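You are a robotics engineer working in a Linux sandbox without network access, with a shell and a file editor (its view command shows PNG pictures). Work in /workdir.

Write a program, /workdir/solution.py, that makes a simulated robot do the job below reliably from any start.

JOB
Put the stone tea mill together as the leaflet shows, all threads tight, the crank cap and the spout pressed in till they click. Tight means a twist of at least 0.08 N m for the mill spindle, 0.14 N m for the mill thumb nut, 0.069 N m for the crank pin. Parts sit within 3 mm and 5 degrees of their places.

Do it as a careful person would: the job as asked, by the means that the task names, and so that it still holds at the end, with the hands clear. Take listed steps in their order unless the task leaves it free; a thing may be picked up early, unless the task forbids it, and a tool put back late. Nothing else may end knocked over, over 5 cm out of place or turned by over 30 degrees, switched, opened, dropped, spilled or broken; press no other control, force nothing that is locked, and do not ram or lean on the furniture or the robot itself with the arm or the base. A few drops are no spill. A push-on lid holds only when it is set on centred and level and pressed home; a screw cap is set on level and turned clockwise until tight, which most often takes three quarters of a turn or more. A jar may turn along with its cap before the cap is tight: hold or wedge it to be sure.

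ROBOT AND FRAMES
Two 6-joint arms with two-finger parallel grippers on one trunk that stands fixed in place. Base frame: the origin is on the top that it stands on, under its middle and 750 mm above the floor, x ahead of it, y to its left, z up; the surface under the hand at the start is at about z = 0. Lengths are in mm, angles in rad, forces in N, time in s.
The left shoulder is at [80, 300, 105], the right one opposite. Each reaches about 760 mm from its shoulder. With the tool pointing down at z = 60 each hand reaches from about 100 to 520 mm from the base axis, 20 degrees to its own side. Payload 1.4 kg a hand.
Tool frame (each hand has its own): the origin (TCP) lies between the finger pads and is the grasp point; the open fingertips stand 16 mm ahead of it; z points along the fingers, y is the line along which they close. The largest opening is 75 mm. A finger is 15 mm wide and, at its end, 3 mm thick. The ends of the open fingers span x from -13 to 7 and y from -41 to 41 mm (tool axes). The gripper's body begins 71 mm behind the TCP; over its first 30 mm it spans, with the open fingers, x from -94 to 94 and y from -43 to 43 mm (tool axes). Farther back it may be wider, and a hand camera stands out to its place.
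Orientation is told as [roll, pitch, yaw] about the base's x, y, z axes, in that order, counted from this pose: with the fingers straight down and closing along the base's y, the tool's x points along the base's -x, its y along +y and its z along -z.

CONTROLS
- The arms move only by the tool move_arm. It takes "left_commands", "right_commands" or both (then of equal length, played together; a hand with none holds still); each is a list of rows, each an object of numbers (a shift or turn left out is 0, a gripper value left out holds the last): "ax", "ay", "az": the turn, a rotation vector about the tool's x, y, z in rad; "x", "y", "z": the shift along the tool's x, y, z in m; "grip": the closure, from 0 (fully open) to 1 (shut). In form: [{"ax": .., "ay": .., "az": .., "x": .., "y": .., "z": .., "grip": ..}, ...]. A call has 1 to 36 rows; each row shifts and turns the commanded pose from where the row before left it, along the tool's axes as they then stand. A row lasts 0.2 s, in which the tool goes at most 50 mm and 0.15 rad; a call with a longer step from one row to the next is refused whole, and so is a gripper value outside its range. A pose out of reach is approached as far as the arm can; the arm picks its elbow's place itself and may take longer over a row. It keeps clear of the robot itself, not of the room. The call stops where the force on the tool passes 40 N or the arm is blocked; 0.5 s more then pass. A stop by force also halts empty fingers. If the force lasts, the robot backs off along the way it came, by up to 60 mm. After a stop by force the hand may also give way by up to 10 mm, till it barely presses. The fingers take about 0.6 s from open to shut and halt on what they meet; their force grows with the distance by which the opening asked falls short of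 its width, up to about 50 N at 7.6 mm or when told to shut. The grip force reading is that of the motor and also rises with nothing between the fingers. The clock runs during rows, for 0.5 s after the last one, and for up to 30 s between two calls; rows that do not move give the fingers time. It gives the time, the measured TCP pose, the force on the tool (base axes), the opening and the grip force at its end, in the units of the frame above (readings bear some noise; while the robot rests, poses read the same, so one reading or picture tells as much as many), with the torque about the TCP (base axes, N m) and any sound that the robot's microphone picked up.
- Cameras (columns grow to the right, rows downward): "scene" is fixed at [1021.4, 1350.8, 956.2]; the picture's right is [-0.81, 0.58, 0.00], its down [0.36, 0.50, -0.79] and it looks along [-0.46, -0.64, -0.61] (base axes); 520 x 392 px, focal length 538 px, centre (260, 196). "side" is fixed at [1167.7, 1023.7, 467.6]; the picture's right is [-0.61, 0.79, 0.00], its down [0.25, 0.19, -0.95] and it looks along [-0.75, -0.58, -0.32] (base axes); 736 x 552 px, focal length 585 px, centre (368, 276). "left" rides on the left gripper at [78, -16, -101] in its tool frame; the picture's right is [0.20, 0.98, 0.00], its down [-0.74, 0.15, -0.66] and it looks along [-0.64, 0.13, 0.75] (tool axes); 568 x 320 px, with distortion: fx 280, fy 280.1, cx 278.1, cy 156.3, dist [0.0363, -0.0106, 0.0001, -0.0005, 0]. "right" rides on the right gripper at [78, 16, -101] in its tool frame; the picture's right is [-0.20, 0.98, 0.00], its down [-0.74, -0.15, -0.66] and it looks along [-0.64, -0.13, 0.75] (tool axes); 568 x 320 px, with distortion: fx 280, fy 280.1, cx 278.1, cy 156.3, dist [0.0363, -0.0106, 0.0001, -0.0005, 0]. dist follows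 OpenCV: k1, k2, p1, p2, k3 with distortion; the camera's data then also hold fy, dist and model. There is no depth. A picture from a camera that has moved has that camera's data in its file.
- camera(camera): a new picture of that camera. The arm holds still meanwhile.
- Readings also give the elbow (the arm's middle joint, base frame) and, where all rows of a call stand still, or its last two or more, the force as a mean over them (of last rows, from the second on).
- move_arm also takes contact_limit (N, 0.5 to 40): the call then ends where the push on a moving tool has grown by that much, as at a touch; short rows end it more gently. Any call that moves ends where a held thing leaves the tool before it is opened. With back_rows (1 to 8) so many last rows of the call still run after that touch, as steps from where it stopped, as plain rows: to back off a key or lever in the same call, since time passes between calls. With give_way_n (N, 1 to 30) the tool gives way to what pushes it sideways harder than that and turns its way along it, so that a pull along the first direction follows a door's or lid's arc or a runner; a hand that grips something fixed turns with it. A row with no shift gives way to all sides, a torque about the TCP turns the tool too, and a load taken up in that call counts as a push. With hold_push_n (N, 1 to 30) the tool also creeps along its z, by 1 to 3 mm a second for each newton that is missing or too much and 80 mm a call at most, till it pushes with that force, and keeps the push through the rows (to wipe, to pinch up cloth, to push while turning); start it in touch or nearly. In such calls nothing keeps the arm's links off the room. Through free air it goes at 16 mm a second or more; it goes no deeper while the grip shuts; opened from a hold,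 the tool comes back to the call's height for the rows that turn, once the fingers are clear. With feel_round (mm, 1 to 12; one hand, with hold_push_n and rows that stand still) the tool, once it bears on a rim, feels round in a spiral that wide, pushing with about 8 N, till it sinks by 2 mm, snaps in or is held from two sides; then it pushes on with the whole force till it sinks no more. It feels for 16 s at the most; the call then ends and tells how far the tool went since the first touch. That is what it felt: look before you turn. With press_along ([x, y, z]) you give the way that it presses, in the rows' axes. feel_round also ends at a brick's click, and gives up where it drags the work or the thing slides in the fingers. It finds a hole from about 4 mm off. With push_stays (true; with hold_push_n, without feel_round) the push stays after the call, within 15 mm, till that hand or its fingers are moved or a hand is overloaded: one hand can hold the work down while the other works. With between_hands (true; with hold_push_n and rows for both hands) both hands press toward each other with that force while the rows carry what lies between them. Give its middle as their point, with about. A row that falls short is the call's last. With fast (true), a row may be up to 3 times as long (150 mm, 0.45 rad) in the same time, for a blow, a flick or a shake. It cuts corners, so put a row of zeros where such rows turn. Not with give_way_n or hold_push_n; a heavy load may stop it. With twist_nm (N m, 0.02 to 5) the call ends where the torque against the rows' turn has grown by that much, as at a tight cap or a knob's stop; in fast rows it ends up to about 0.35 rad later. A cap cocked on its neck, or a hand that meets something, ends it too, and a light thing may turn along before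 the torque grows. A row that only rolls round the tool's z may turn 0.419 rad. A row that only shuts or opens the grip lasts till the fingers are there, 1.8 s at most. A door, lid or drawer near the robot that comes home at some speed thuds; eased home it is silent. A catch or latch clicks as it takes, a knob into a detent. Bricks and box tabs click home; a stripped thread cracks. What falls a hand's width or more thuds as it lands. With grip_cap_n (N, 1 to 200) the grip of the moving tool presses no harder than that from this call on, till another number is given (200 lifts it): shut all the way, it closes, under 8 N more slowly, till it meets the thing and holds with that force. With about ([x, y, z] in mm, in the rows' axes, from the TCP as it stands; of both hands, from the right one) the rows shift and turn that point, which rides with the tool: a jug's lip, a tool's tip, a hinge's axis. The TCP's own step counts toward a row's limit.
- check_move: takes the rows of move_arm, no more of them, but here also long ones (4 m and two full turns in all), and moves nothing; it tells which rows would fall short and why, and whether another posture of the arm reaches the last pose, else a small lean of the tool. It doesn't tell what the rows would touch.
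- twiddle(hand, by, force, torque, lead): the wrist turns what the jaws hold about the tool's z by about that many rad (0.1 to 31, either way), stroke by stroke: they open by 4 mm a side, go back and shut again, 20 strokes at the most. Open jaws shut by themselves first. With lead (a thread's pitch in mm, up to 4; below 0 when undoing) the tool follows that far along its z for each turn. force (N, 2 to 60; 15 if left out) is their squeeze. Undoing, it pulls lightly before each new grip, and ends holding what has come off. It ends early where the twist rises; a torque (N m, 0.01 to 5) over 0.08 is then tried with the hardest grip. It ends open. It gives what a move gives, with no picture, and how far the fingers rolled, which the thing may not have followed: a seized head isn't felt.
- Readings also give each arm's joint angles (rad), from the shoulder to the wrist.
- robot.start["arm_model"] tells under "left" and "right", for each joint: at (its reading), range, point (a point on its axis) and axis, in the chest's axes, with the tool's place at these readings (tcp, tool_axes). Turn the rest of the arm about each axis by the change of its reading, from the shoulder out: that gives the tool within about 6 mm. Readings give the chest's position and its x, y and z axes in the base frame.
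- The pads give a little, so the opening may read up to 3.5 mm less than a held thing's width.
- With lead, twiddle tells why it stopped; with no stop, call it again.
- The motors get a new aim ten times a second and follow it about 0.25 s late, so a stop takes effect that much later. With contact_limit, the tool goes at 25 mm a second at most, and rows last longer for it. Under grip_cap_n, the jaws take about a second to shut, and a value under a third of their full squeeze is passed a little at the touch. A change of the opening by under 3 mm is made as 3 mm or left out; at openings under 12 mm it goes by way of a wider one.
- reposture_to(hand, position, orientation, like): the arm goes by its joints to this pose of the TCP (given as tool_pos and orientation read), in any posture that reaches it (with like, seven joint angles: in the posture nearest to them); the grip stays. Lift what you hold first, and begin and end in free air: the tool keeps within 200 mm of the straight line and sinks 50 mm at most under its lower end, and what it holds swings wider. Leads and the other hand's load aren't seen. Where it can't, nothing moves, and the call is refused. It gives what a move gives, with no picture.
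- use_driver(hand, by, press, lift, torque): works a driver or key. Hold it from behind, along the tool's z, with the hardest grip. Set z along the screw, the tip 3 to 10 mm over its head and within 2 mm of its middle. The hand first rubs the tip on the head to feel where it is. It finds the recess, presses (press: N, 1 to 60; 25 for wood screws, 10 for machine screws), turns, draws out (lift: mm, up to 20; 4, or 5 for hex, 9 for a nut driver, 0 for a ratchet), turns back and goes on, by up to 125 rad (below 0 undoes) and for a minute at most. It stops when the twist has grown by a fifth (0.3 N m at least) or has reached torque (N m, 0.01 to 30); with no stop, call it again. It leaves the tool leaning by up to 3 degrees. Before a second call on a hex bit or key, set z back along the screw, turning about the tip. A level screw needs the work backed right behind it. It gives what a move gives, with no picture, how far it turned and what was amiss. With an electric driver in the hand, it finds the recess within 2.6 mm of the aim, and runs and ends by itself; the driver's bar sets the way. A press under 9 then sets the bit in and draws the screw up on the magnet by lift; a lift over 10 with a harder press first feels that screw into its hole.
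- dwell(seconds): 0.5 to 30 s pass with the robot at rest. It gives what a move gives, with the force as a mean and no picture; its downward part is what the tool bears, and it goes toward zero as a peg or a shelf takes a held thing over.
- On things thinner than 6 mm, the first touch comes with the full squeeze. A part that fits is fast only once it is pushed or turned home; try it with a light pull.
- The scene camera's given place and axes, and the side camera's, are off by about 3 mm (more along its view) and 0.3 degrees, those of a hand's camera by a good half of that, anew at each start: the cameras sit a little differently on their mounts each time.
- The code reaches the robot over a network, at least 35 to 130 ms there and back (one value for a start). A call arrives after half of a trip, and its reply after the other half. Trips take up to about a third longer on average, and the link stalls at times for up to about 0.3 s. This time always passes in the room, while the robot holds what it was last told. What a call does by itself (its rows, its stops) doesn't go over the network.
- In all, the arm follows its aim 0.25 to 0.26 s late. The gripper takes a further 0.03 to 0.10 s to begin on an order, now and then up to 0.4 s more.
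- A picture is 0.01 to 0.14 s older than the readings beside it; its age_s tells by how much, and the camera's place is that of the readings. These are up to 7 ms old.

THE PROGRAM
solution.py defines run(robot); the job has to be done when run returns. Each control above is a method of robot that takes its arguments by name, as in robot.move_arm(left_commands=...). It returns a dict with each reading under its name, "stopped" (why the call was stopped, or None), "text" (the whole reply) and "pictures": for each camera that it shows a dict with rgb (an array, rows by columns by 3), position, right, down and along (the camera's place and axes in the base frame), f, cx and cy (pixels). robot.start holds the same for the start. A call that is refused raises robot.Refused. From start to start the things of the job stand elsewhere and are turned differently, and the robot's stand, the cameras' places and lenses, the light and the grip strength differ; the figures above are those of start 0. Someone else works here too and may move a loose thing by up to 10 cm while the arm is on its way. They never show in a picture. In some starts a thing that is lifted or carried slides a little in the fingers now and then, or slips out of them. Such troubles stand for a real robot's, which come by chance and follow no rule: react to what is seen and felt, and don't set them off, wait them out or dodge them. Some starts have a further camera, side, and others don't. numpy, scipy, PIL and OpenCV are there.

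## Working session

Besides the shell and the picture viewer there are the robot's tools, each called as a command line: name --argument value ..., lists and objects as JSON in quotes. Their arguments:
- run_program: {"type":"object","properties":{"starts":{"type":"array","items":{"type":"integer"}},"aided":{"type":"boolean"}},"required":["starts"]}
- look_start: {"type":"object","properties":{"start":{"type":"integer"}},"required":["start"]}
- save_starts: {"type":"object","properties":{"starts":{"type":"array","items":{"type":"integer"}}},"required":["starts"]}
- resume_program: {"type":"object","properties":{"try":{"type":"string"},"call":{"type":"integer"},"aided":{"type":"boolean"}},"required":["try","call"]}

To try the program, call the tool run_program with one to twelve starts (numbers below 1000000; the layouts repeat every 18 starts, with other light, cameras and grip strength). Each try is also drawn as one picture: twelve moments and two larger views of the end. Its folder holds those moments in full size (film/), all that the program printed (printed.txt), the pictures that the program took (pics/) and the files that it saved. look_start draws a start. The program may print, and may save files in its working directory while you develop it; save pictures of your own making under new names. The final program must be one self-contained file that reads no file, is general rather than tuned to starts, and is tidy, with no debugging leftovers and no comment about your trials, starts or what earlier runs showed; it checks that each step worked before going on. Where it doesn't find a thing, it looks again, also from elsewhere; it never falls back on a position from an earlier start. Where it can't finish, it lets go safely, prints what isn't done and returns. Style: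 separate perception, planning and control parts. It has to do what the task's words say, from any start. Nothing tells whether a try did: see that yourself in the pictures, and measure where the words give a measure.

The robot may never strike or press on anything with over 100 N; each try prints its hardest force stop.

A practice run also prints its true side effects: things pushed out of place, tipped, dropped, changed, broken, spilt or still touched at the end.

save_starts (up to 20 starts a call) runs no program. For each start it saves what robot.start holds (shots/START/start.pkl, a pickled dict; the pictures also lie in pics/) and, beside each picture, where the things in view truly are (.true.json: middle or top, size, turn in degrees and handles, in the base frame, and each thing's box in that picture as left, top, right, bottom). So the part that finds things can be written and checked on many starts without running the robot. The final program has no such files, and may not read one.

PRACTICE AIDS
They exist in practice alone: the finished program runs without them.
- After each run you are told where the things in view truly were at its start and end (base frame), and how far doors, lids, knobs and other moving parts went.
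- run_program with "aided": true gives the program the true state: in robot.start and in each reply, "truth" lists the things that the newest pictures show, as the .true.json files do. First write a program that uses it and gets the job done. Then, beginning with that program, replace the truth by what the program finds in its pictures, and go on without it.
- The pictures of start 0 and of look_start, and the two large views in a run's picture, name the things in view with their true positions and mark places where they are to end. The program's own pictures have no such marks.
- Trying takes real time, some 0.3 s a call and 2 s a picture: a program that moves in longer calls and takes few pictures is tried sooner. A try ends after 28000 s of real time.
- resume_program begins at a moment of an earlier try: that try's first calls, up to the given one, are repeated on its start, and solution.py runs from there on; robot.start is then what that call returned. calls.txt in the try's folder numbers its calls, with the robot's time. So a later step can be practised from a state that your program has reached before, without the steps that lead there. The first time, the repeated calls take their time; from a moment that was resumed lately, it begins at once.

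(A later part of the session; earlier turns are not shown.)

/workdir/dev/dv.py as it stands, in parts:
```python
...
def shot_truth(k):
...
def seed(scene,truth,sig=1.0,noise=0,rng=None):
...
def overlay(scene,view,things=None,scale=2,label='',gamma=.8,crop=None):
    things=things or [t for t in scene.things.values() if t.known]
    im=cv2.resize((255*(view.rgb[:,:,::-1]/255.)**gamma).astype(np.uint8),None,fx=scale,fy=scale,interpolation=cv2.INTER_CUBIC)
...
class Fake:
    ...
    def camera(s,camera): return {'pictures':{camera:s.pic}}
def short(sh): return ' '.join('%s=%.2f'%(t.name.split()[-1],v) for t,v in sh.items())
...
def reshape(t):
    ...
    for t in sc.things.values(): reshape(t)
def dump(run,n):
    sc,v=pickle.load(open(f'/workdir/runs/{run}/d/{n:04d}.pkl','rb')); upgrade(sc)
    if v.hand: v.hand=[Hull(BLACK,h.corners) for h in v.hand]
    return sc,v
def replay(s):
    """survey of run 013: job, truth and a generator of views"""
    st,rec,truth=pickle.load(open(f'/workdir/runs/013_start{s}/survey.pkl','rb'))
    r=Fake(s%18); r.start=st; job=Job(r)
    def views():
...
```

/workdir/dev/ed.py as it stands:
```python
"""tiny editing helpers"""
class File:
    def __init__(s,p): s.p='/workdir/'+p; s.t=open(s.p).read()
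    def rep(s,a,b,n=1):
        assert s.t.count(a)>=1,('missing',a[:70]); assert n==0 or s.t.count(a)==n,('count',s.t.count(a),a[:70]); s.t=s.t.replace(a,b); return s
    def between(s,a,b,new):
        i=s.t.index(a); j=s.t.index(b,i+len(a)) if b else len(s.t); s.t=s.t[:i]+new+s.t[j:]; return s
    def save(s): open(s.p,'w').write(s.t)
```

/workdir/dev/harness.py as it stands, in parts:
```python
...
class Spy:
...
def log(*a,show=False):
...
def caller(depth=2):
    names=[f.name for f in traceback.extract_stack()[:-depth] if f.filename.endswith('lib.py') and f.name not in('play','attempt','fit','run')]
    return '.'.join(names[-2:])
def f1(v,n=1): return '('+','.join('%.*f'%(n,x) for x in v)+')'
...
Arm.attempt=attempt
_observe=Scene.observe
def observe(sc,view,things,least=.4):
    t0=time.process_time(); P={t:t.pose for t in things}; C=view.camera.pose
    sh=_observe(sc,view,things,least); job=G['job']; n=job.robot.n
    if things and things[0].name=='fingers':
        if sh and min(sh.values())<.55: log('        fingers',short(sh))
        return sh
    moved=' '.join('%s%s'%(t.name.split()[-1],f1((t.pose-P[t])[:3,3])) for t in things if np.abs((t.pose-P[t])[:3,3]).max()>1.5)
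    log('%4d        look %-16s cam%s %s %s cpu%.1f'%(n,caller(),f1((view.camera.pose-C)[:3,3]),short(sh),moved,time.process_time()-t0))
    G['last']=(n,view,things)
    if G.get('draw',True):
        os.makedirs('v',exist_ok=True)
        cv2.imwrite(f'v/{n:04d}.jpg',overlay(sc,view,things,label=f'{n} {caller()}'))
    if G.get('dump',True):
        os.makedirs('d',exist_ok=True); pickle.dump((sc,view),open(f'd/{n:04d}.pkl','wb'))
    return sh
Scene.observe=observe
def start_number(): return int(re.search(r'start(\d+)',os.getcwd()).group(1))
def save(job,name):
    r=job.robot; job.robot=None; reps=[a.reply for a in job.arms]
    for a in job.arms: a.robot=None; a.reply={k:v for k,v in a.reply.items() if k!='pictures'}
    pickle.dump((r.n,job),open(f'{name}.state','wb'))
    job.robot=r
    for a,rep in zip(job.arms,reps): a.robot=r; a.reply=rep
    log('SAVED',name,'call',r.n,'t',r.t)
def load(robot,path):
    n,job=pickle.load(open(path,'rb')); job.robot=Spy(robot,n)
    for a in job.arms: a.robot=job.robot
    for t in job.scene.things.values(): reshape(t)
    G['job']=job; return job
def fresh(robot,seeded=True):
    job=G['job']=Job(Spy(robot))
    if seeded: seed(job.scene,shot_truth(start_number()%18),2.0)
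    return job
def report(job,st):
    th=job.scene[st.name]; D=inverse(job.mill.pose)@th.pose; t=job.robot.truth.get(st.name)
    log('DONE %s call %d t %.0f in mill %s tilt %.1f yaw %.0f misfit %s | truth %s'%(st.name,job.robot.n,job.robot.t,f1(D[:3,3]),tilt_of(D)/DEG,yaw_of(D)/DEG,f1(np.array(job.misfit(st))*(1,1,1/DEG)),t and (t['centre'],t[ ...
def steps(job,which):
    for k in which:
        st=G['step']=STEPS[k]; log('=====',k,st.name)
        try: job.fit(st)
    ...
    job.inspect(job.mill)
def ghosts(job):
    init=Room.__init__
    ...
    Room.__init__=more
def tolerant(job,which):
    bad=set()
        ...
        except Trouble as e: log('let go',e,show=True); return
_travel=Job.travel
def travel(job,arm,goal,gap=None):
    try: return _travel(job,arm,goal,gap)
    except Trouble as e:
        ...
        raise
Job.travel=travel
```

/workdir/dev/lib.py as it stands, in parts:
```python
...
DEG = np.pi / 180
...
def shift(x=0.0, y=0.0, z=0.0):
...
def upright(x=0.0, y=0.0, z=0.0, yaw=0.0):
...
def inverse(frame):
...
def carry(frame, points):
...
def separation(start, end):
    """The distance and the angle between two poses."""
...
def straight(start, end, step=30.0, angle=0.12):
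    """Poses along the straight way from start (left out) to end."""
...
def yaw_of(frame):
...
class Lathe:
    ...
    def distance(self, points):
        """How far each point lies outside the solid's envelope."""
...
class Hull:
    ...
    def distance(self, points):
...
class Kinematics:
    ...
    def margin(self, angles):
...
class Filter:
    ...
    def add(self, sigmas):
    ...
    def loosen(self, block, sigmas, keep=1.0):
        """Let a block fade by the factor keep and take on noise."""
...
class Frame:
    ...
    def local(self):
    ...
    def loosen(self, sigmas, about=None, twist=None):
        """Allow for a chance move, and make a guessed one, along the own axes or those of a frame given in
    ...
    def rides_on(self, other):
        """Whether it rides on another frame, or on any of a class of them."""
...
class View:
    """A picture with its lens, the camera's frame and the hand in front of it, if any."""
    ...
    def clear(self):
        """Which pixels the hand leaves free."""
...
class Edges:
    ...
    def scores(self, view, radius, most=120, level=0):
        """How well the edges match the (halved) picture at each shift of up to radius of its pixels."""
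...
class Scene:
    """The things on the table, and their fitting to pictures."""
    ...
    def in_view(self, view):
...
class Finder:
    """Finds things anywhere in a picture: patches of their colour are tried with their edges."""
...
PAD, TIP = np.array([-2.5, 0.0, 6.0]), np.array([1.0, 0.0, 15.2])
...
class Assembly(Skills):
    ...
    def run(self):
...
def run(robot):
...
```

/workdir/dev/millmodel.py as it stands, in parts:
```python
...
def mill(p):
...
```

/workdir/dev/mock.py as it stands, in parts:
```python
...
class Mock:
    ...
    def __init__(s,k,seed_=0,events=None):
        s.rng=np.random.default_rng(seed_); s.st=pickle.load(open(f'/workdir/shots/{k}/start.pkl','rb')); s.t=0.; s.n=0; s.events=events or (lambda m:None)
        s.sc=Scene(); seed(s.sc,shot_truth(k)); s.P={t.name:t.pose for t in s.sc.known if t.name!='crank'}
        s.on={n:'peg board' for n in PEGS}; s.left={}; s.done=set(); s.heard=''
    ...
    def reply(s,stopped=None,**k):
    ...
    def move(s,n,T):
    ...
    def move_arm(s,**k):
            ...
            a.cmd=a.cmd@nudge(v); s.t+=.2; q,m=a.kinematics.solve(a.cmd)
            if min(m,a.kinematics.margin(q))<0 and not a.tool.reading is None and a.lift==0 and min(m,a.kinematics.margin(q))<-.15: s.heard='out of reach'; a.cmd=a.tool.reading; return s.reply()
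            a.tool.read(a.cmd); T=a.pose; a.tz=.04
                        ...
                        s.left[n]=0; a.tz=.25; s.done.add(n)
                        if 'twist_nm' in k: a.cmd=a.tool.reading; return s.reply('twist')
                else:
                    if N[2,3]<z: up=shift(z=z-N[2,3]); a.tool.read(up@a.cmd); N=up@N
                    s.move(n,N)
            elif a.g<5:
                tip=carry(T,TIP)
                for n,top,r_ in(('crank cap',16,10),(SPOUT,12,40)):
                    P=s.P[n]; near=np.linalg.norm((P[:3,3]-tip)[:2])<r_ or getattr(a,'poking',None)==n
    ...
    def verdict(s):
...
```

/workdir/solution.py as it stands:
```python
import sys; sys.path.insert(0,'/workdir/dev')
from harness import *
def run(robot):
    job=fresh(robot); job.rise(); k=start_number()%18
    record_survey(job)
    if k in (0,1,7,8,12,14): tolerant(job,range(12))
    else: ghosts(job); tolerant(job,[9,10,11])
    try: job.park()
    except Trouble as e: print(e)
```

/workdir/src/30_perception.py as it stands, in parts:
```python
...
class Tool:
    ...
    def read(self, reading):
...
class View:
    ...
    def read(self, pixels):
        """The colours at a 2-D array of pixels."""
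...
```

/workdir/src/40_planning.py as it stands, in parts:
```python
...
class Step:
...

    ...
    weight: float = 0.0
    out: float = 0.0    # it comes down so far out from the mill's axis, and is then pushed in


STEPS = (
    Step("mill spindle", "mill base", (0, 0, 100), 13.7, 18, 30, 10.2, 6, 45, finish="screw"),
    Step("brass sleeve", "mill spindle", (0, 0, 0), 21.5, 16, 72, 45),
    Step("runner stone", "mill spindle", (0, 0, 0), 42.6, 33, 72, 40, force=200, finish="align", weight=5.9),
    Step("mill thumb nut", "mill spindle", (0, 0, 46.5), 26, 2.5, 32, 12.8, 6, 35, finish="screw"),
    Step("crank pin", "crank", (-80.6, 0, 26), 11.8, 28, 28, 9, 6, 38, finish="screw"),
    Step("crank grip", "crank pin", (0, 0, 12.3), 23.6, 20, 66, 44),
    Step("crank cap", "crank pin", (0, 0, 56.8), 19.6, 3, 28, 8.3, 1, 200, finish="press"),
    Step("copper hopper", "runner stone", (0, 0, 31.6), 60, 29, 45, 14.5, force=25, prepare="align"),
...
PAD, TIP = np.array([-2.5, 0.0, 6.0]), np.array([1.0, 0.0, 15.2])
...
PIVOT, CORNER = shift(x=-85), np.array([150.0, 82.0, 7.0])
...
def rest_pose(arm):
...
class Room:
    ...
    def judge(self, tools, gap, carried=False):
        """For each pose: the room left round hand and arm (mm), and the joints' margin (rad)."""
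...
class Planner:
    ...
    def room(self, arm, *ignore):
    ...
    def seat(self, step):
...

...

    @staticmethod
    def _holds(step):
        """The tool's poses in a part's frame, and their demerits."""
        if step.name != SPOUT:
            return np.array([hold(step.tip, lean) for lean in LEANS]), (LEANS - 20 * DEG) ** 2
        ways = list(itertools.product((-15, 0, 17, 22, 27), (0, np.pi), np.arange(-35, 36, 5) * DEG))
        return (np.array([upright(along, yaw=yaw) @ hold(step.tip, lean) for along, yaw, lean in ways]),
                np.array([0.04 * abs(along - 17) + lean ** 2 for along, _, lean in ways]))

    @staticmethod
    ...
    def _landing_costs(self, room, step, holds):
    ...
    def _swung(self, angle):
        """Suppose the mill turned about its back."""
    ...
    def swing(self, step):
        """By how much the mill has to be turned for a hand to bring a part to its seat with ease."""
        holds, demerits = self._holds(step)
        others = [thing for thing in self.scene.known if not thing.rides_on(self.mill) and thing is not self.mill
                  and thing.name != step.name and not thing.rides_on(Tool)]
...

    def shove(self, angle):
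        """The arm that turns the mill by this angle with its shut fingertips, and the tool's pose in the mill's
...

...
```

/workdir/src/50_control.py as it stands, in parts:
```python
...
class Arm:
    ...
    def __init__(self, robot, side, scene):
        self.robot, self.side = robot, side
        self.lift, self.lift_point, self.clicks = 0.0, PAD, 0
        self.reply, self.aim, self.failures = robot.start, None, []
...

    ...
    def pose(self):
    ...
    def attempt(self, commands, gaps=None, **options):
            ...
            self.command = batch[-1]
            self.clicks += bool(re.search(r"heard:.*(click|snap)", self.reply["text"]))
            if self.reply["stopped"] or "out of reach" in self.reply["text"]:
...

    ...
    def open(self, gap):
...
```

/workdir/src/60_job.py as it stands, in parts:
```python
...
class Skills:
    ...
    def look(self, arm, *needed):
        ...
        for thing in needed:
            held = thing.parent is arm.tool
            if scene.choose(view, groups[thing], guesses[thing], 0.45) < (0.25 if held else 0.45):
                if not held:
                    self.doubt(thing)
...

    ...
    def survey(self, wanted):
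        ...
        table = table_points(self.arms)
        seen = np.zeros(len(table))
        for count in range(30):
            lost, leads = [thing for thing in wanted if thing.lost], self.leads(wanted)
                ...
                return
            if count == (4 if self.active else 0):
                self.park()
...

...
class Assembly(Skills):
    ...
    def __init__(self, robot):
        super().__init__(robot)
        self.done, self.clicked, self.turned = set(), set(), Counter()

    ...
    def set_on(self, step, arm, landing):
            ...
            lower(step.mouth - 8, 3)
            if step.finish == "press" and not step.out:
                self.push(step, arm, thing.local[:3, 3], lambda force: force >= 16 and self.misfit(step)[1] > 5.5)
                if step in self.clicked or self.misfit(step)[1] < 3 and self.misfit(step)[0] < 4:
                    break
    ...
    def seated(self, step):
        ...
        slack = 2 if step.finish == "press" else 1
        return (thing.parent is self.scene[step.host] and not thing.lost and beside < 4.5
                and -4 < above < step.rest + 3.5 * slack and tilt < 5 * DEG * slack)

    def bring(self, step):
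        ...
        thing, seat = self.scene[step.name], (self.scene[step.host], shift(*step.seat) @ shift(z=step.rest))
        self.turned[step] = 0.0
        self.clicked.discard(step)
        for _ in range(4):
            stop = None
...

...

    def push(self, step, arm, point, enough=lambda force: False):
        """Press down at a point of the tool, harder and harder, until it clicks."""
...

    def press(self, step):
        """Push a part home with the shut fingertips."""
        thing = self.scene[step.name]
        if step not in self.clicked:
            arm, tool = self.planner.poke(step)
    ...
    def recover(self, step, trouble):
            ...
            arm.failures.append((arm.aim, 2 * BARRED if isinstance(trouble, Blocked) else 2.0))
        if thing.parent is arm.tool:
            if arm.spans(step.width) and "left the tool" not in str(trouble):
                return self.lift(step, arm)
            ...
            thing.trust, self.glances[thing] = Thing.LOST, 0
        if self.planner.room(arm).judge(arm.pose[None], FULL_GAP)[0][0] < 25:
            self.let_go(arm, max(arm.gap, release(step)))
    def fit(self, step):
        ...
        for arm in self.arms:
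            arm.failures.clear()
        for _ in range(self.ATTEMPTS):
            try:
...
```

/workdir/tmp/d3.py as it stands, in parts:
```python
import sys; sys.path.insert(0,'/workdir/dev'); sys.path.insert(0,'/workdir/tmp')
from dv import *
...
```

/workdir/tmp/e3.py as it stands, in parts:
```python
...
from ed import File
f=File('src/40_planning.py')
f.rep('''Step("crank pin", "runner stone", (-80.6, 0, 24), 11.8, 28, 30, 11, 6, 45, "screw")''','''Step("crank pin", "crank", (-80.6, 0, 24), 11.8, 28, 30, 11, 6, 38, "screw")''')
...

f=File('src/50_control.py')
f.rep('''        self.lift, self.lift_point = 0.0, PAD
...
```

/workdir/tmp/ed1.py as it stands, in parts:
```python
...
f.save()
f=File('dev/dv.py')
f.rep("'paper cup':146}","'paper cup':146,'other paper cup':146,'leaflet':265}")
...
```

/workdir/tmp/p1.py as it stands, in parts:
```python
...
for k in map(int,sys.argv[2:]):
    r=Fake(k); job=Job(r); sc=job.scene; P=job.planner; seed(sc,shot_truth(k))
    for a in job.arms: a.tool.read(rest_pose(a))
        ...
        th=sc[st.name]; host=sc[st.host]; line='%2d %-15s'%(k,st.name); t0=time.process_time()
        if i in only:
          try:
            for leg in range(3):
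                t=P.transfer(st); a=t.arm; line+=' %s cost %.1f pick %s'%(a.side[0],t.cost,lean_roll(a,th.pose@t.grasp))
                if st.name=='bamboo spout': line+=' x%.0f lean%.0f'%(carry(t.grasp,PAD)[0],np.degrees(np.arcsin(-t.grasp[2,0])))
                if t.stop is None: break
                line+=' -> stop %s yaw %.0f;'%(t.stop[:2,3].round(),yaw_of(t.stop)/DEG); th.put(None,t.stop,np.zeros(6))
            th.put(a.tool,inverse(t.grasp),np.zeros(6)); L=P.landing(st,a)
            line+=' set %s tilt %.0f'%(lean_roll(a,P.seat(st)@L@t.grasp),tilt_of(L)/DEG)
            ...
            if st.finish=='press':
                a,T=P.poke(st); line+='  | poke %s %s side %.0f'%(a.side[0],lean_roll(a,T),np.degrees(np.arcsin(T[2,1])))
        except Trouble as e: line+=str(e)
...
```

```bash
cd /workdir && cat > tmp/e1.py <<'E'
import sys; sys.path.insert(0,'/workdir/dev')
from ed import File
f=File('src/40_planning.py')
f.rep('''and is then pushed in
''','''and is then pushed in
    snug: bool = False  # it falls off unless it is pressed on while held
''')
f.rep('1, 200, finish="press"),','1, 200, finish="press", snug=True),')
f.between('''        others = [thing for thing in self.scene.known if not thing.rides_on(self.mill)''','    def shove','''        mill, options = self.mill, [(np.inf, 0.0)]
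        others = [thing for thing in self.scene.known if not thing.parent and thing is not mill]
        for angle in np.arange(-45, 46, 3) * DEG:
            with self._swung(angle):
                cost = min((self._landing_costs(self.room(arm, self.scene[step.name]), step, holds)[:, 0]
                            + demerits).min() for arm in self.arms)
                gap = min(one.distance(carry(another.pose, another.outline)).min()
                          for other in others for one, another in itertools.permutations((mill, other)))
            if abs(angle) > DEG:
                cost += 1.5 + 4 * abs(angle) + 0.1 * max(15 - gap, 0)
            options += [(cost, angle)] * bool(np.isfinite(cost))
        return min(options)[1]

''')
f.save()
f=File('src/60_job.py')
f.rep('self.done, self.clicked, self.turned = set(), set(), Counter()','self.done, self.turned = set(), 0.0')
f.rep('''        self.turned[step] = 0.0
        self.clicked.discard(step)
''','''        self.turned = 0.0
''')
f.rep('self.turned[step]','self.turned',0)
f.rep('if step.finish == "press" and not step.out:','if step.snug:')
f.rep('self.push(step, arm,','self.push(arm,',0)
f.rep('if step in self.clicked or','if self.clicked(step) or')
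f.rep('''        return (thing.parent is self.scene[step.host] and not thing.lost and beside < 4.5
                and -4 < above < step.rest + 3.5 * slack and tilt < 5 * DEG * slack)
''','''        return thing.parent is self.scene[step.host] and (self.clicked(step) or (
            beside < 4.5 and -4 < above < step.rest + 3.5 * slack and tilt < 5 * DEG * slack))

    def clicked(self, step):
        return step.finish == "press" and any(arm.clicked for arm in self.arms)
''')
f.between('    def push(self','    def press(','''    @staticmethod
    def push(arm, point, enough=lambda force: False):
        """Press down at a point of the tool, harder and harder, until it clicks."""
        for force in range(4, 49, 4):
            if arm.clicked or arm.attempt(arm.bearing(-force, point)) or enough(force):
                break
        arm.attempt(arm.bearing(0.0))

''')
f.rep('step not in self.clicked','not self.clicked(step)',0)
f.rep('''            arm.failures.clear()
''','''            arm.failures, arm.clicked = [], False
''')
f.rep('''        if thing.parent is arm.tool:
            if arm.spans''','''        held = thing.parent is arm.tool
        if held:
            if arm.spans''')
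f.rep('if self.planner.room(arm).judge(arm.pose[None]','if held or self.planner.room(arm).judge(arm.pose[None]')
f.rep('''        seen = np.zeros(len(table))
''','''        seen, overhead_turn = np.zeros(len(table)), 4 if self.active else 0
''')
f.rep('count == (4 if self.active else 0)','count == overhead_turn')
f.save()
f=File('src/50_control.py')
f.rep('self.lift, self.lift_point, self.clicks = 0.0, PAD, 0','self.lift, self.lift_point, self.clicked = 0.0, PAD, False')
f.rep('self.clicks += bool','self.clicked |= bool')
f.save()

f=File('dev/dv.py')
f.rep('job=Job(r)','job=Assembly(r)')
f.save()
f=File('dev/harness.py')
f.between('_observe=Scene.observe','def start_number','''_observe=Scene.observe
def observe(sc,view,things,least=.4,near=False):
    if G.get('quiet'): return _observe(sc,view,things,least,near)
    P={t:t.pose for t in things}; C=view.camera.pose
    sh=_observe(sc,view,things,least,near); n=G['job'].robot.n
    if things and things[0].name=='fingers':
        if sh and min(sh.values())<.55: log('        fingers',short(sh))
        return sh
    moved=' '.join('%s%s'%(t.name.split()[-1],f1((t.pose-P[t])[:3,3])) for t in things if np.abs((t.pose-P[t])[:3,3]).max()>1.5)
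    if sh: log('%4d        look %-16s cam%s %s %s'%(n,caller(),f1((view.camera.pose-C)[:3,3]),short(sh),moved))
    return sh
Scene.observe=observe
_choose=Scene.choose
def choose(sc,view,things,guesses,least):
    P=things[0].pose; G['quiet']=True; count=[0]
    def counted(g):
        def f(): count[0]+=1; g()
        return f
    try: top=_choose(sc,view,things,[counted(g) for g in guesses],least)
    finally: G['quiet']=False
    D=things[0].pose
    log('%4d        need %s=%.2f guesses %d moved %s %.1fdeg'%(G['job'].robot.n,things[0].name.split()[-1],top,count[0],f1((D-P)[:3,3]),separation(P,D)[1]/DEG)); return top
Scene.choose=choose
_view=Arm.view
def view(a):
    v=_view(a); keep(v); return v
Arm.view=view
def keep(v):
    job=G['job']; G['view']=v
    if G.get('dump',True): os.makedirs('d',exist_ok=True); pickle.dump((job.scene,v.camera,v.hand,v.rgb,v.focal,v.centre,v.lens),open(f'd/{job.robot.n:04d}.pkl','wb'))
def draw(v,label):
    job=G['job']; os.makedirs('v',exist_ok=True)
    cv2.imwrite(f'v/{job.robot.n:04d}.jpg',overlay(job.scene,v,job.scene.in_view(v) or [job.mill][:job.mill.known],label=f'{job.robot.n} {label}'))
_look=Skills.look
def look(job,arm,*needed):
    try: return _look(job,arm,*needed)
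    finally: draw(G['view'],caller(1))
Skills.look=look
_scan=Finder.scan
def scan(F,v):
    if not v.hand: keep(v)
    t0=time.process_time(); G['quiet']=True
    try: _scan(F,v)
    finally: G['quiet']=False
    log('%4d        scan %s cpu%.1f'%(G['job'].robot.n,' '.join('%s%s%s'%(t.name.split()[-1],'-?!'[0 if t.lost else t.trust],'' if t.lost or t.parent else '%.2f(%.0f,%.0f)'%(F.scores.get(t,0),*t.pose[:2,3])) for t in F.scene.things.values() if not(t.parent and t.trust==2)),time.process_time()-t0))
    draw(v,'scan')
Finder.scan=scan
_doubt=Skills.doubt
def doubt(job,t): log('        DOUBT',t.name); _doubt(job,t)
Skills.doubt=doubt
_recover=Assembly.recover
def recover(job,st,e):
    log('TROUBLE',st.name,'|',str(e)[:110],'| call',job.robot.n,'in',caller_of(e),show=True); save(job,f't{job.robot.n}')
    try: _recover(job,st,e)
    except Trouble as e2: log('   in recover:',e2,show=True); raise
Assembly.recover=recover
def caller_of(e): return '.'.join(f.name for f in traceback.extract_tb(e.__traceback__) if f.filename.endswith('lib.py') and f.name not in('fit','work','play'))
_fit=Assembly.fit
def fit(job,st):
    again=st in job.done; G['step']=st; log('=====',STEPS.index(st),st.name); r=_fit(job,st)
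    if not r and not again: report(job,st); save(job,f's{STEPS.index(st)}')
    return r
Assembly.fit=fit
for _n in('transfer','swing','strokes'):
    def wrapped(P,st,f=getattr(Planner,_n),n=_n):
        t0=time.process_time(); r=f(P,st)
        log('        plan',n,{'transfer':lambda:'%s cost %.1f stop %s'%(r.arm.side,r.cost,r.stop is not None and f1(r.stop[:2,3],0)),'swing':lambda:'%.0f deg'%(r/DEG),'strokes':lambda:r[0].side+f1(np.array(r[1:])/DEG,0)}[n](),'cpu%.1f'%(time.process_time()-t0)); return r
    setattr(Planner,_n,wrapped)
''')
f.between('def fresh(','def ghosts','''def fresh(robot):
    job=G['job']=Assembly(Spy(robot)); return job
def report(job,st):
    th=job.scene[st.name]; D=inverse(job.mill.pose)@th.pose
    log('DONE %s call %d t %.0f in mill %s yaw %.0f'%(st.name,job.robot.n,job.robot.t,f1(D[:3,3]),yaw_of(D)/DEG))
def begin(job):
    for arm in job.arms: arm.play(straight(arm.command,rest_pose(arm)))
    job.survey(list(job.scene.things.values())); log('SURVEY t',job.robot.t,show=True)
''')
f.between('def tolerant(','_travel=','')
f.rep('_travel=Job.travel','_travel=Skills.travel').rep('Job.travel=travel','Skills.travel=travel')
f.rep('def travel(job,arm,goal,gap=None):','def travel(job,arm,goal,gap=None,then=None):').rep('_travel(job,arm,goal,gap)','_travel(job,arm,goal,gap,then)')
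f.rep("f.name not in('play','attempt','fit','run')","f.name not in('play','attempt','fit','run','work')")
f.rep("""    r=job.robot; job.robot=None;""","""    r=job.robot; job.robot=None;""")
f.rep("    for t in job.scene.things.values(): reshape(t)\n","")
f.save()
f=File('dev/dv.py')
f.between('def dump(run,n):','def replay','''def dump(run,n):
    sc,cam,hand,rgb,focal,centre,lens=pickle.load(open(f'/workdir/runs/{run}/d/{n:04d}.pkl','rb'))
    return sc,View(dict(rgb=rgb,f=focal[0],fy=focal[1],cx=centre[0]+.5,cy=centre[1]+.5,dist=lens),cam,hand)
''')
f.rep("    things=things or [t for t in scene.things.values() if t.known]","    things=[t for t in scene.things.values() if t.known] if things is None else things")
f.save()
f=File('tmp/p1.py')
f.rep('job=Job(r)','job=Assembly(r)')
f.rep('''        if i in only:
          try:
''','''        if i in only:
          try:
            if st.prepare=='swing':
                ang=P.swing(st); line+=' swing %.0f'%(ang/DEG)
                if abs(ang)>.01:
                    a,T=P.shove(ang); line+=' by %s %s;'%(a.side[0],lean_roll(a,job.mill.pose@T)); job.mill.loosen(np.zeros(6),job.mill.local@PIVOT,np.r_[0,0,0,0,0,ang])
                    line+=' gaps '+' '.join('%s %.0f'%(o.name[:4],min(x.distance(carry(y.pose,y.outline)).min() for x,y in((o,job.mill),(job.mill,o)))) for o in sc.known if not o.parent and o is not job.mill and not 'cup' in o.name)+';'
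''')
f.rep("seed(sc,shot_truth(k))","seed(sc,shot_truth(k)); job.finder.stands+=[p[:2] for t in sc.found if not t.parent for p in carry(t.pose,t.outline)]")
f.rep("lean_roll(a,T),np.degrees(np.arcsin(T[2,1])))","lean_roll(a,P.seat(st)@T),np.degrees(np.arcsin(T[2,1])))")
f.save()
E
python3 tmp/e1.py && ./build.sh && (OMP_NUM_THREADS=1 timeout 560 python3 tmp/p1.py 11 0 3 4 5 6 9 14 7 11 > tmp/o1.txt 2>&1 & OMP_NUM_THREADS=1 timeout 560 python3 tmp/p1.py 11 1 2 8 10 12 13 15 16 17 > tmp/o2.txt 2>&1; wait; cat tmp/o1.txt tmp/o2.txt)
```

```text
 0 bamboo spout    swing 21 by l 15/  29; gaps peg  17 bamb 94 leaf 65; l cost 2.2 pick 15/  72 x17 lean-15 set 15/  40 tilt 0  | poke l 11/ -19 side -10  cpu 2.6
 3 bamboo spout    swing 21 by l 15/  30; gaps peg  26 bamb 62 leaf 34; l cost 4.6 pick 10/  41 x17 lean10 -> stop [260. 135.] yaw -75; l cost 1.9 pick 15/ -25 x17 lean-15 set 15/  40 tilt 0  | poke l 11/ -18 side -10  cpu 3.3
 4 bamboo spout    swing 39 by l 15/  23; gaps peg  -3 bamb 85 leaf 47; l cost 3.6 pick 16/  64 x17 lean-15 set 16/  43 tilt 0  | poke l 11/ -13 side -10  cpu 1.8
 5 bamboo spout    swing 36 by l 15/  27; gaps peg  -7 bamb 89 leaf 66; l cost 4.5 pick 15/  43 x17 lean15 -> stop [225. 205.] yaw -30; l cost 1.7 pick 15/  -0 x17 lean-15 set 15/  48 tilt 0  | poke l 11/  -9 side -10  cpu 3.5
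 6 bamboo spout    swing 42 by l 18/  25; gaps peg  -7 bamb 83 leaf 74; l cost 2.9 pick 16/  77 x17 lean-15 set 16/  51 tilt 0  | poke l 11/  -5 side -10  cpu 1.5
 9 bamboo spout    swing 39 by l 18/  26; gaps peg  -7 bamb 68 leaf 73; l cost 2.9 pick 16/  70 x17 lean-15 set 16/  50 tilt 0  | poke l 11/  -7 side -10  cpu 1.7
14 bamboo spout    swing 30 by l 15/  28; gaps peg  36 bamb 132 leaf 17; l cost 2.8 pick 16/  76 x17 lean-15 set 16/  41 tilt 0  | poke l 11/ -15 side -10  cpu 1.7
 7 bamboo spout    swing 0 r cost 1.6 pick 15/   1 x17 lean-15 set 15/  45 tilt 0  | poke r 11/ -12 side 10  cpu 1.9
11 bamboo spout    swing 0 r cost 1.7 pick 15/  26 x17 lean-15 set 15/  44 tilt 0  | poke r 11/ -14 side 10  cpu 1.7
 1 bamboo spout    swing 0 r cost 3.9 pick  5/  -9 x17 lean5 -> stop [155.  -5.] yaw -105; r cost 1.4 pick 20/  -3 x17 lean20 set 20/ -55 tilt 0  | poke r 22/  12 side 20  cpu 4.7
 2 bamboo spout    swing 0 r cost 1.6 pick 20/  27 x17 lean20 set 20/ -65 tilt 0  | poke r 22/   1 side 20  cpu 2.1
 8 bamboo spout    swing 0 r cost 2.6 pick 21/  58 x17 lean-20 set 21/  92 tilt 0  | poke r 22/  -1 side 20  cpu 2.6
10 bamboo spout    swing 0 r cost 1.9 pick 25/  49 x17 lean-25 set 25/  88 tilt 0  | poke r 22/  -3 side 20  cpu 3.0
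12 bamboo spout    swing 0 l cost 4.4 pick 15/ -42 x17 lean15 -> stop [ 155. -110.] yaw -90; r cost 1.7 pick 20/ -30 x17 lean20 set 20/ -85 tilt 0  | poke r 22/  -7 side 20  cpu 4.8
13 bamboo spout    swing 0 l cost 4.6 pick 35/   5 x17 lean35 -> stop [365.  65.] yaw -90; r cost 1.6 pick 20/ -41 x17 lean20 set 20/ -68 tilt 0  | poke r 22/  -2 side 20  cpu 4.5
15 bamboo spout    swing 0 r cost 1.9 pick 20/  57 x17 lean-20 set 20/  99 tilt 0  | poke r 22/   4 side 20  cpu 2.4
16 bamboo spout    swing 0 r cost 1.5 pick 20/   5 x17 lean20 set 20/ -65 tilt 0  | poke r 22/   2 side 20  cpu 2.5
17 bamboo spout    swing 0 r cost 1.6 pick 20/ -51 x17 lean20 set 20/ -62 tilt 0  | poke r 22/   4 side 20  cpu 2.2
```

```bash
cd /workdir && cat > tmp/e1.py <<'E'
import sys; sys.path.insert(0,'/workdir/dev')
from ed import File
f=File('dev/mock.py')
f.rep('''                else:
                    if N[2,3]<z:''','''                elif st and st.snug and (getattr(a,'jam',None) is not None and N[2,3]<a.jamz or h==st.host and N[2,3]<z):
                    if getattr(a,'jam',None) is None: a.jam=shift(z=z-N[2,3])@a.cmd; a.jamz=z
                    a.tool.read(a.jam); s.move(n,a.pose@a.rel)
                    if a.jamz-N[2,3]>25 and n not in s.done: s.done.add(n); s.left[n]=0; s.heard='heard: snap'
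                else:
                    a.jam=None
                    if N[2,3]<z:''')
f.rep('''                tip=carry(T,TIP)
''','''                tip=carry(T,TIP); l=carry(inverse(s.P['mill base']),tip)
                if l[2]<17 and 100<l[0]<165 and 60<abs(l[1])<86: s.move('mill base',s.P['mill base']@shift(-60)@upright(yaw=-np.sign(l[1])*(86-abs(l[1]))/210)@shift(60))
''')
f.rep("s.heard='out of reach'; a.cmd=a.tool.reading; return s.reply()","s.heard='out of reach'; a.cmd=a.tool.reading; return s.reply()")
f.rep("return s.reply('twist')","return s.reply('the torque grew')")
f.rep("if min(m,a.kinematics.margin(q))<0 and not a.tool.reading is None and a.lift==0 and min(m,a.kinematics.margin(q))<-.15:","if min(m,a.kinematics.margin(q))<-.3:")
f.rep("s.sc=Scene(); seed(s.sc,shot_truth(k));","s.sc=Scene(); TR=shot_truth(k); TR.setdefault('other paper cup',dict(name='paper cup',centre=[210,690,73],yaw=0)); seed(s.sc,TR);")
f.save()
E
python3 tmp/e1.py; cat > tmp/m1.py <<'E'
import sys; sys.path.insert(0,'/workdir/dev')
from harness import *
from mock import Mock
k=int(sys.argv[1]); d=f'/workdir/tmp/mock_start{k}'; os.system(f'rm -rf {d}'); os.makedirs(d); os.chdir(d); G['dump']=False
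m=Mock(k); job=fresh(m); t0=time.time()
job.run(); print(m.verdict(),time.time()-t0)
E
(OMP_NUM_THREADS=1 timeout 560 python3 tmp/m1.py 5 > tmp/o1.txt 2>&1 & OMP_NUM_THREADS=1 timeout 560 python3 tmp/m1.py 12 > tmp/o2.txt 2>&1; wait; cat tmp/o1.txt tmp/o2.txt; grep -E "scan|DONE|TROUBLE|plan " tmp/mock_start5/log.txt | cut -c1-250)
```

```text
The mill is put together.
([], np.float64(-0.0), 606) 133.49701499938965
The mill is put together.
([], np.float64(0.1), 610) 102.75522041320801
   3        scan base!0.93(285,529) board!0.88(339,356) stone?0.92(367,812) hopper?0.63(103,701) lid?0.70(194,828) bowl?0.62(403,241) sieve?0.69(317,203) spout?0.53(471,546) cup?0.96(397,49) leaflet!0.99(-106,679) cup- cpu6.1
   6        scan base!0.93(286,528) board!0.88(340,356) stone?0.95(368,812) hopper?0.63(104,700) lid?0.70(195,828) bowl?0.62(404,240) sieve?0.69(318,202) spout?0.53(472,546) cup?0.96(399,49) leaflet!0.99(-106,679) cup- cpu3.7
   9        scan base!0.93(287,528) board!0.88(341,356) stone?0.95(369,813) hopper?0.59(104,700) lid?0.70(195,828) bowl?0.62(405,241) sieve?0.69(319,203) spout?0.53(473,546) cup?0.96(400,49) leaflet!0.99(-105,679) cup- cpu3.0
  12        scan base!0.93(287,529) board!0.88(341,356) stone?0.95(369,813) hopper?0.59(105,700) lid?0.70(195,828) bowl?0.62(405,241) sieve?0.69(319,203) spout?0.53(473,546) cup?0.96(400,49) leaflet!0.99(-105,679) cup- cpu3.1
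  15        scan base!0.93(287,529) board!0.88(341,356) stone?0.95(369,813) hopper?0.59(104,700) lid?0.70(195,828) bowl!0.77(406,240) sieve!0.84(320,203) spout?0.53(473,546) cup?0.96(400,49) leaflet!0.99(-105,679) cup- cpu2.6
  18        scan base!0.93(287,528) board!0.88(341,355) stone?0.95(369,812) hopper?0.59(105,700) lid?0.70(196,828) bowl!0.77(407,239) sieve!0.84(320,202) spout?0.64(473,546) cup?0.96(400,48) leaflet!0.99(-104,679) cup- cpu1.9
  21        scan base!0.93(287,528) board!0.88(341,355) stone?0.96(369,812) hopper?0.59(105,700) lid?0.70(196,828) bowl!0.77(407,239) sieve!0.84(320,202) spout?0.64(473,546) cup?0.96(400,48) leaflet!0.99(-104,679) cup- cpu3.4
  24        scan base!0.93(287,528) board!0.88(341,355) stone?0.96(369,812) hopper?0.59(105,700) lid?0.70(196,828) bowl!0.77(406,239) sieve!0.84(320,202) spout?0.64(473,546) cup?0.96(400,48) leaflet!0.99(-104,679) cup- cpu2.5
  27        scan base!0.93(287,528) board!0.88(341,355) stone?0.96(369,812) hopper?0.59(105,700) lid?0.70(196,828) bowl!0.77(406,239) sieve!0.84(320,202) spout?0.64(473,546) cup?0.96(400,48) leaflet!0.99(-104,679) cup- cpu1.9
  30        scan base!0.93(287,528) board!0.88(341,355) stone?0.96(369,812) hopper?0.59(105,700) lid?0.70(196,828) bowl!0.77(406,239) sieve!0.84(320,202) spout?0.69(473,546) cup?0.96(400,48) leaflet!0.99(-104,679) cup- cpu1.5
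  33        scan base!0.93(287,528) board!0.88(341,355) stone?0.96(369,812) hopper?0.59(105,700) lid?0.70(196,828) bowl!0.77(406,239) sieve!0.84(320,202) spout?0.69(473,546) cup?0.96(400,48) leaflet!0.99(-104,679) cup- cpu2.9
  36        scan base!0.93(287,528) board!0.88(341,355) stone?0.96(369,812) hopper?0.59(105,700) lid?0.70(196,828) bowl!0.77(406,239) sieve!0.84(320,202) spout?0.69(473,546) cup?0.96(400,48) leaflet!0.99(-104,678) cup- cpu2.1
  39        scan base!0.93(287,528) board!0.88(341,355) stone?0.96(369,812) hopper?0.59(105,700) lid?0.70(196,828) bowl!0.77(406,239) sieve!0.84(320,202) spout?0.69(473,546) cup?0.96(400,48) leaflet!0.99(-104,678) cup- cpu1.2
  42        scan base!0.93(287,528) board!0.88(341,355) stone?0.96(369,812) hopper?0.59(105,700) lid?0.70(196,828) bowl!0.77(406,239) sieve!0.84(320,202) spout?0.69(473,546) cup?0.96(400,48) leaflet!0.99(-104,678) cup- cpu1.6
  45        scan base!0.93(287,528) board!0.88(341,355) stone?0.96(369,812) hopper?0.59(105,700) lid?0.70(196,827) bowl!0.77(405,239) sieve!0.84(319,202) spout?0.69(473,546) cup!0.95(401,47) leaflet!0.99(-104,678) cup- cpu2.5
  50        scan base!0.93(287,528) board!0.88(341,355) stone?0.96(370,812) hopper?0.63(105,701) lid?0.70(196,827) bowl!0.77(406,239) sieve!0.84(320,202) spout?0.69(473,546) cup!0.95(401,46) leaflet!0.99(-104,678) cup- cpu2.1
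  53        scan base!0.93(287,528) board!0.88(341,355) stone?0.96(370,813) hopper?0.63(105,702) lid?0.70(196,828) bowl!0.77(405,239) sieve!0.84(319,202) spout?0.69(473,546) cup!0.95(400,47) leaflet!0.99(-104,679) cup!0.98(391,-192) cpu1.4
        plan transfer left cost 0.2 stop False cpu0.1
        plan strokes left(10,-45,135) cpu0.4
DONE mill spindle call 118 t 131 in mill (0.0,0.0,100.0) yaw 0
        plan transfer left cost 0.3 stop False cpu0.2
DONE brass sleeve call 141 t 152 in mill (0.1,-0.0,100.0) yaw -0
        plan transfer left cost 0.8 stop False cpu0.1
        plan strokes left(10,-35,125) cpu0.2
DONE runner stone call 186 t 198 in mill (0.1,-0.0,100.0) yaw -0
        plan transfer left cost 1.0 stop False cpu0.1
        plan strokes left(15,-15,105) cpu0.3
DONE mill thumb nut call 258 t 284 in mill (0.1,-0.0,146.4) yaw 0
        plan transfer left cost 0.1 stop False cpu0.1
        plan strokes left(15,-28,92) cpu0.3
DONE crank pin call 330 t 367 in mill (-80.6,0.1,126.0) yaw -0
        plan transfer left cost 0.7 stop False cpu0.1
DONE crank grip call 353 t 390 in mill (-80.6,0.0,138.3) yaw 0
        plan transfer left cost 0.8 stop False cpu0.1
DONE crank cap call 378 t 414 in mill (-80.6,0.2,182.8) yaw -0
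        plan transfer left cost 0.2 stop False cpu0.1
DONE copper hopper call 404 t 438 in mill (-0.0,0.0,131.6) yaw -0
        plan transfer left cost 0.3 stop False cpu0.1
DONE hopper lid call 426 t 458 in mill (0.0,-0.0,175.0) yaw -0
        plan transfer left cost 0.7 stop False cpu0.1
DONE powder bowl call 449 t 481 in mill (124.0,0.0,12.0) yaw 0
        plan transfer left cost 0.6 stop False cpu0.1
DONE powder sieve call 471 t 507 in mill (124.0,0.0,39.4) yaw 0
        plan swing 36 deg cpu1.3
        plan swing 0 deg cpu2.0
        plan transfer left cost 4.7 stop (225,205) cpu1.5
        plan transfer left cost 2.0 stop False cpu0.4
DONE bamboo spout call 562 t 591 in mill (81.3,0.0,65.3) yaw 0
```

```bash
cd /workdir; ls; wc -l src/*; cat build.sh
```

```text
build.sh
dev
pics
runs
shots
solution.py
src
start0
tmp
    29 src/00_head.py
   203 src/10_geometry.py
   130 src/20_models.py
    59 src/25_kinematics.py
   505 src/30_perception.py
   201 src/35_finding.py
   424 src/40_planning.py
   140 src/50_control.py
   516 src/60_job.py
  2207 total
#!/bin/bash
# joins src/ into lib.py (for experiments) ; with "final" also into solution.py
cd /workdir
python3 - "$@" <<'P'
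import glob,sys
text='\n\n\n'.join(open(f).read().strip('\n') for f in sorted(glob.glob('src/*.py')))+'\n'
open('dev/lib.py','w').write(text)
if 'final' in sys.argv: open('solution.py','w').write(text)
P
```

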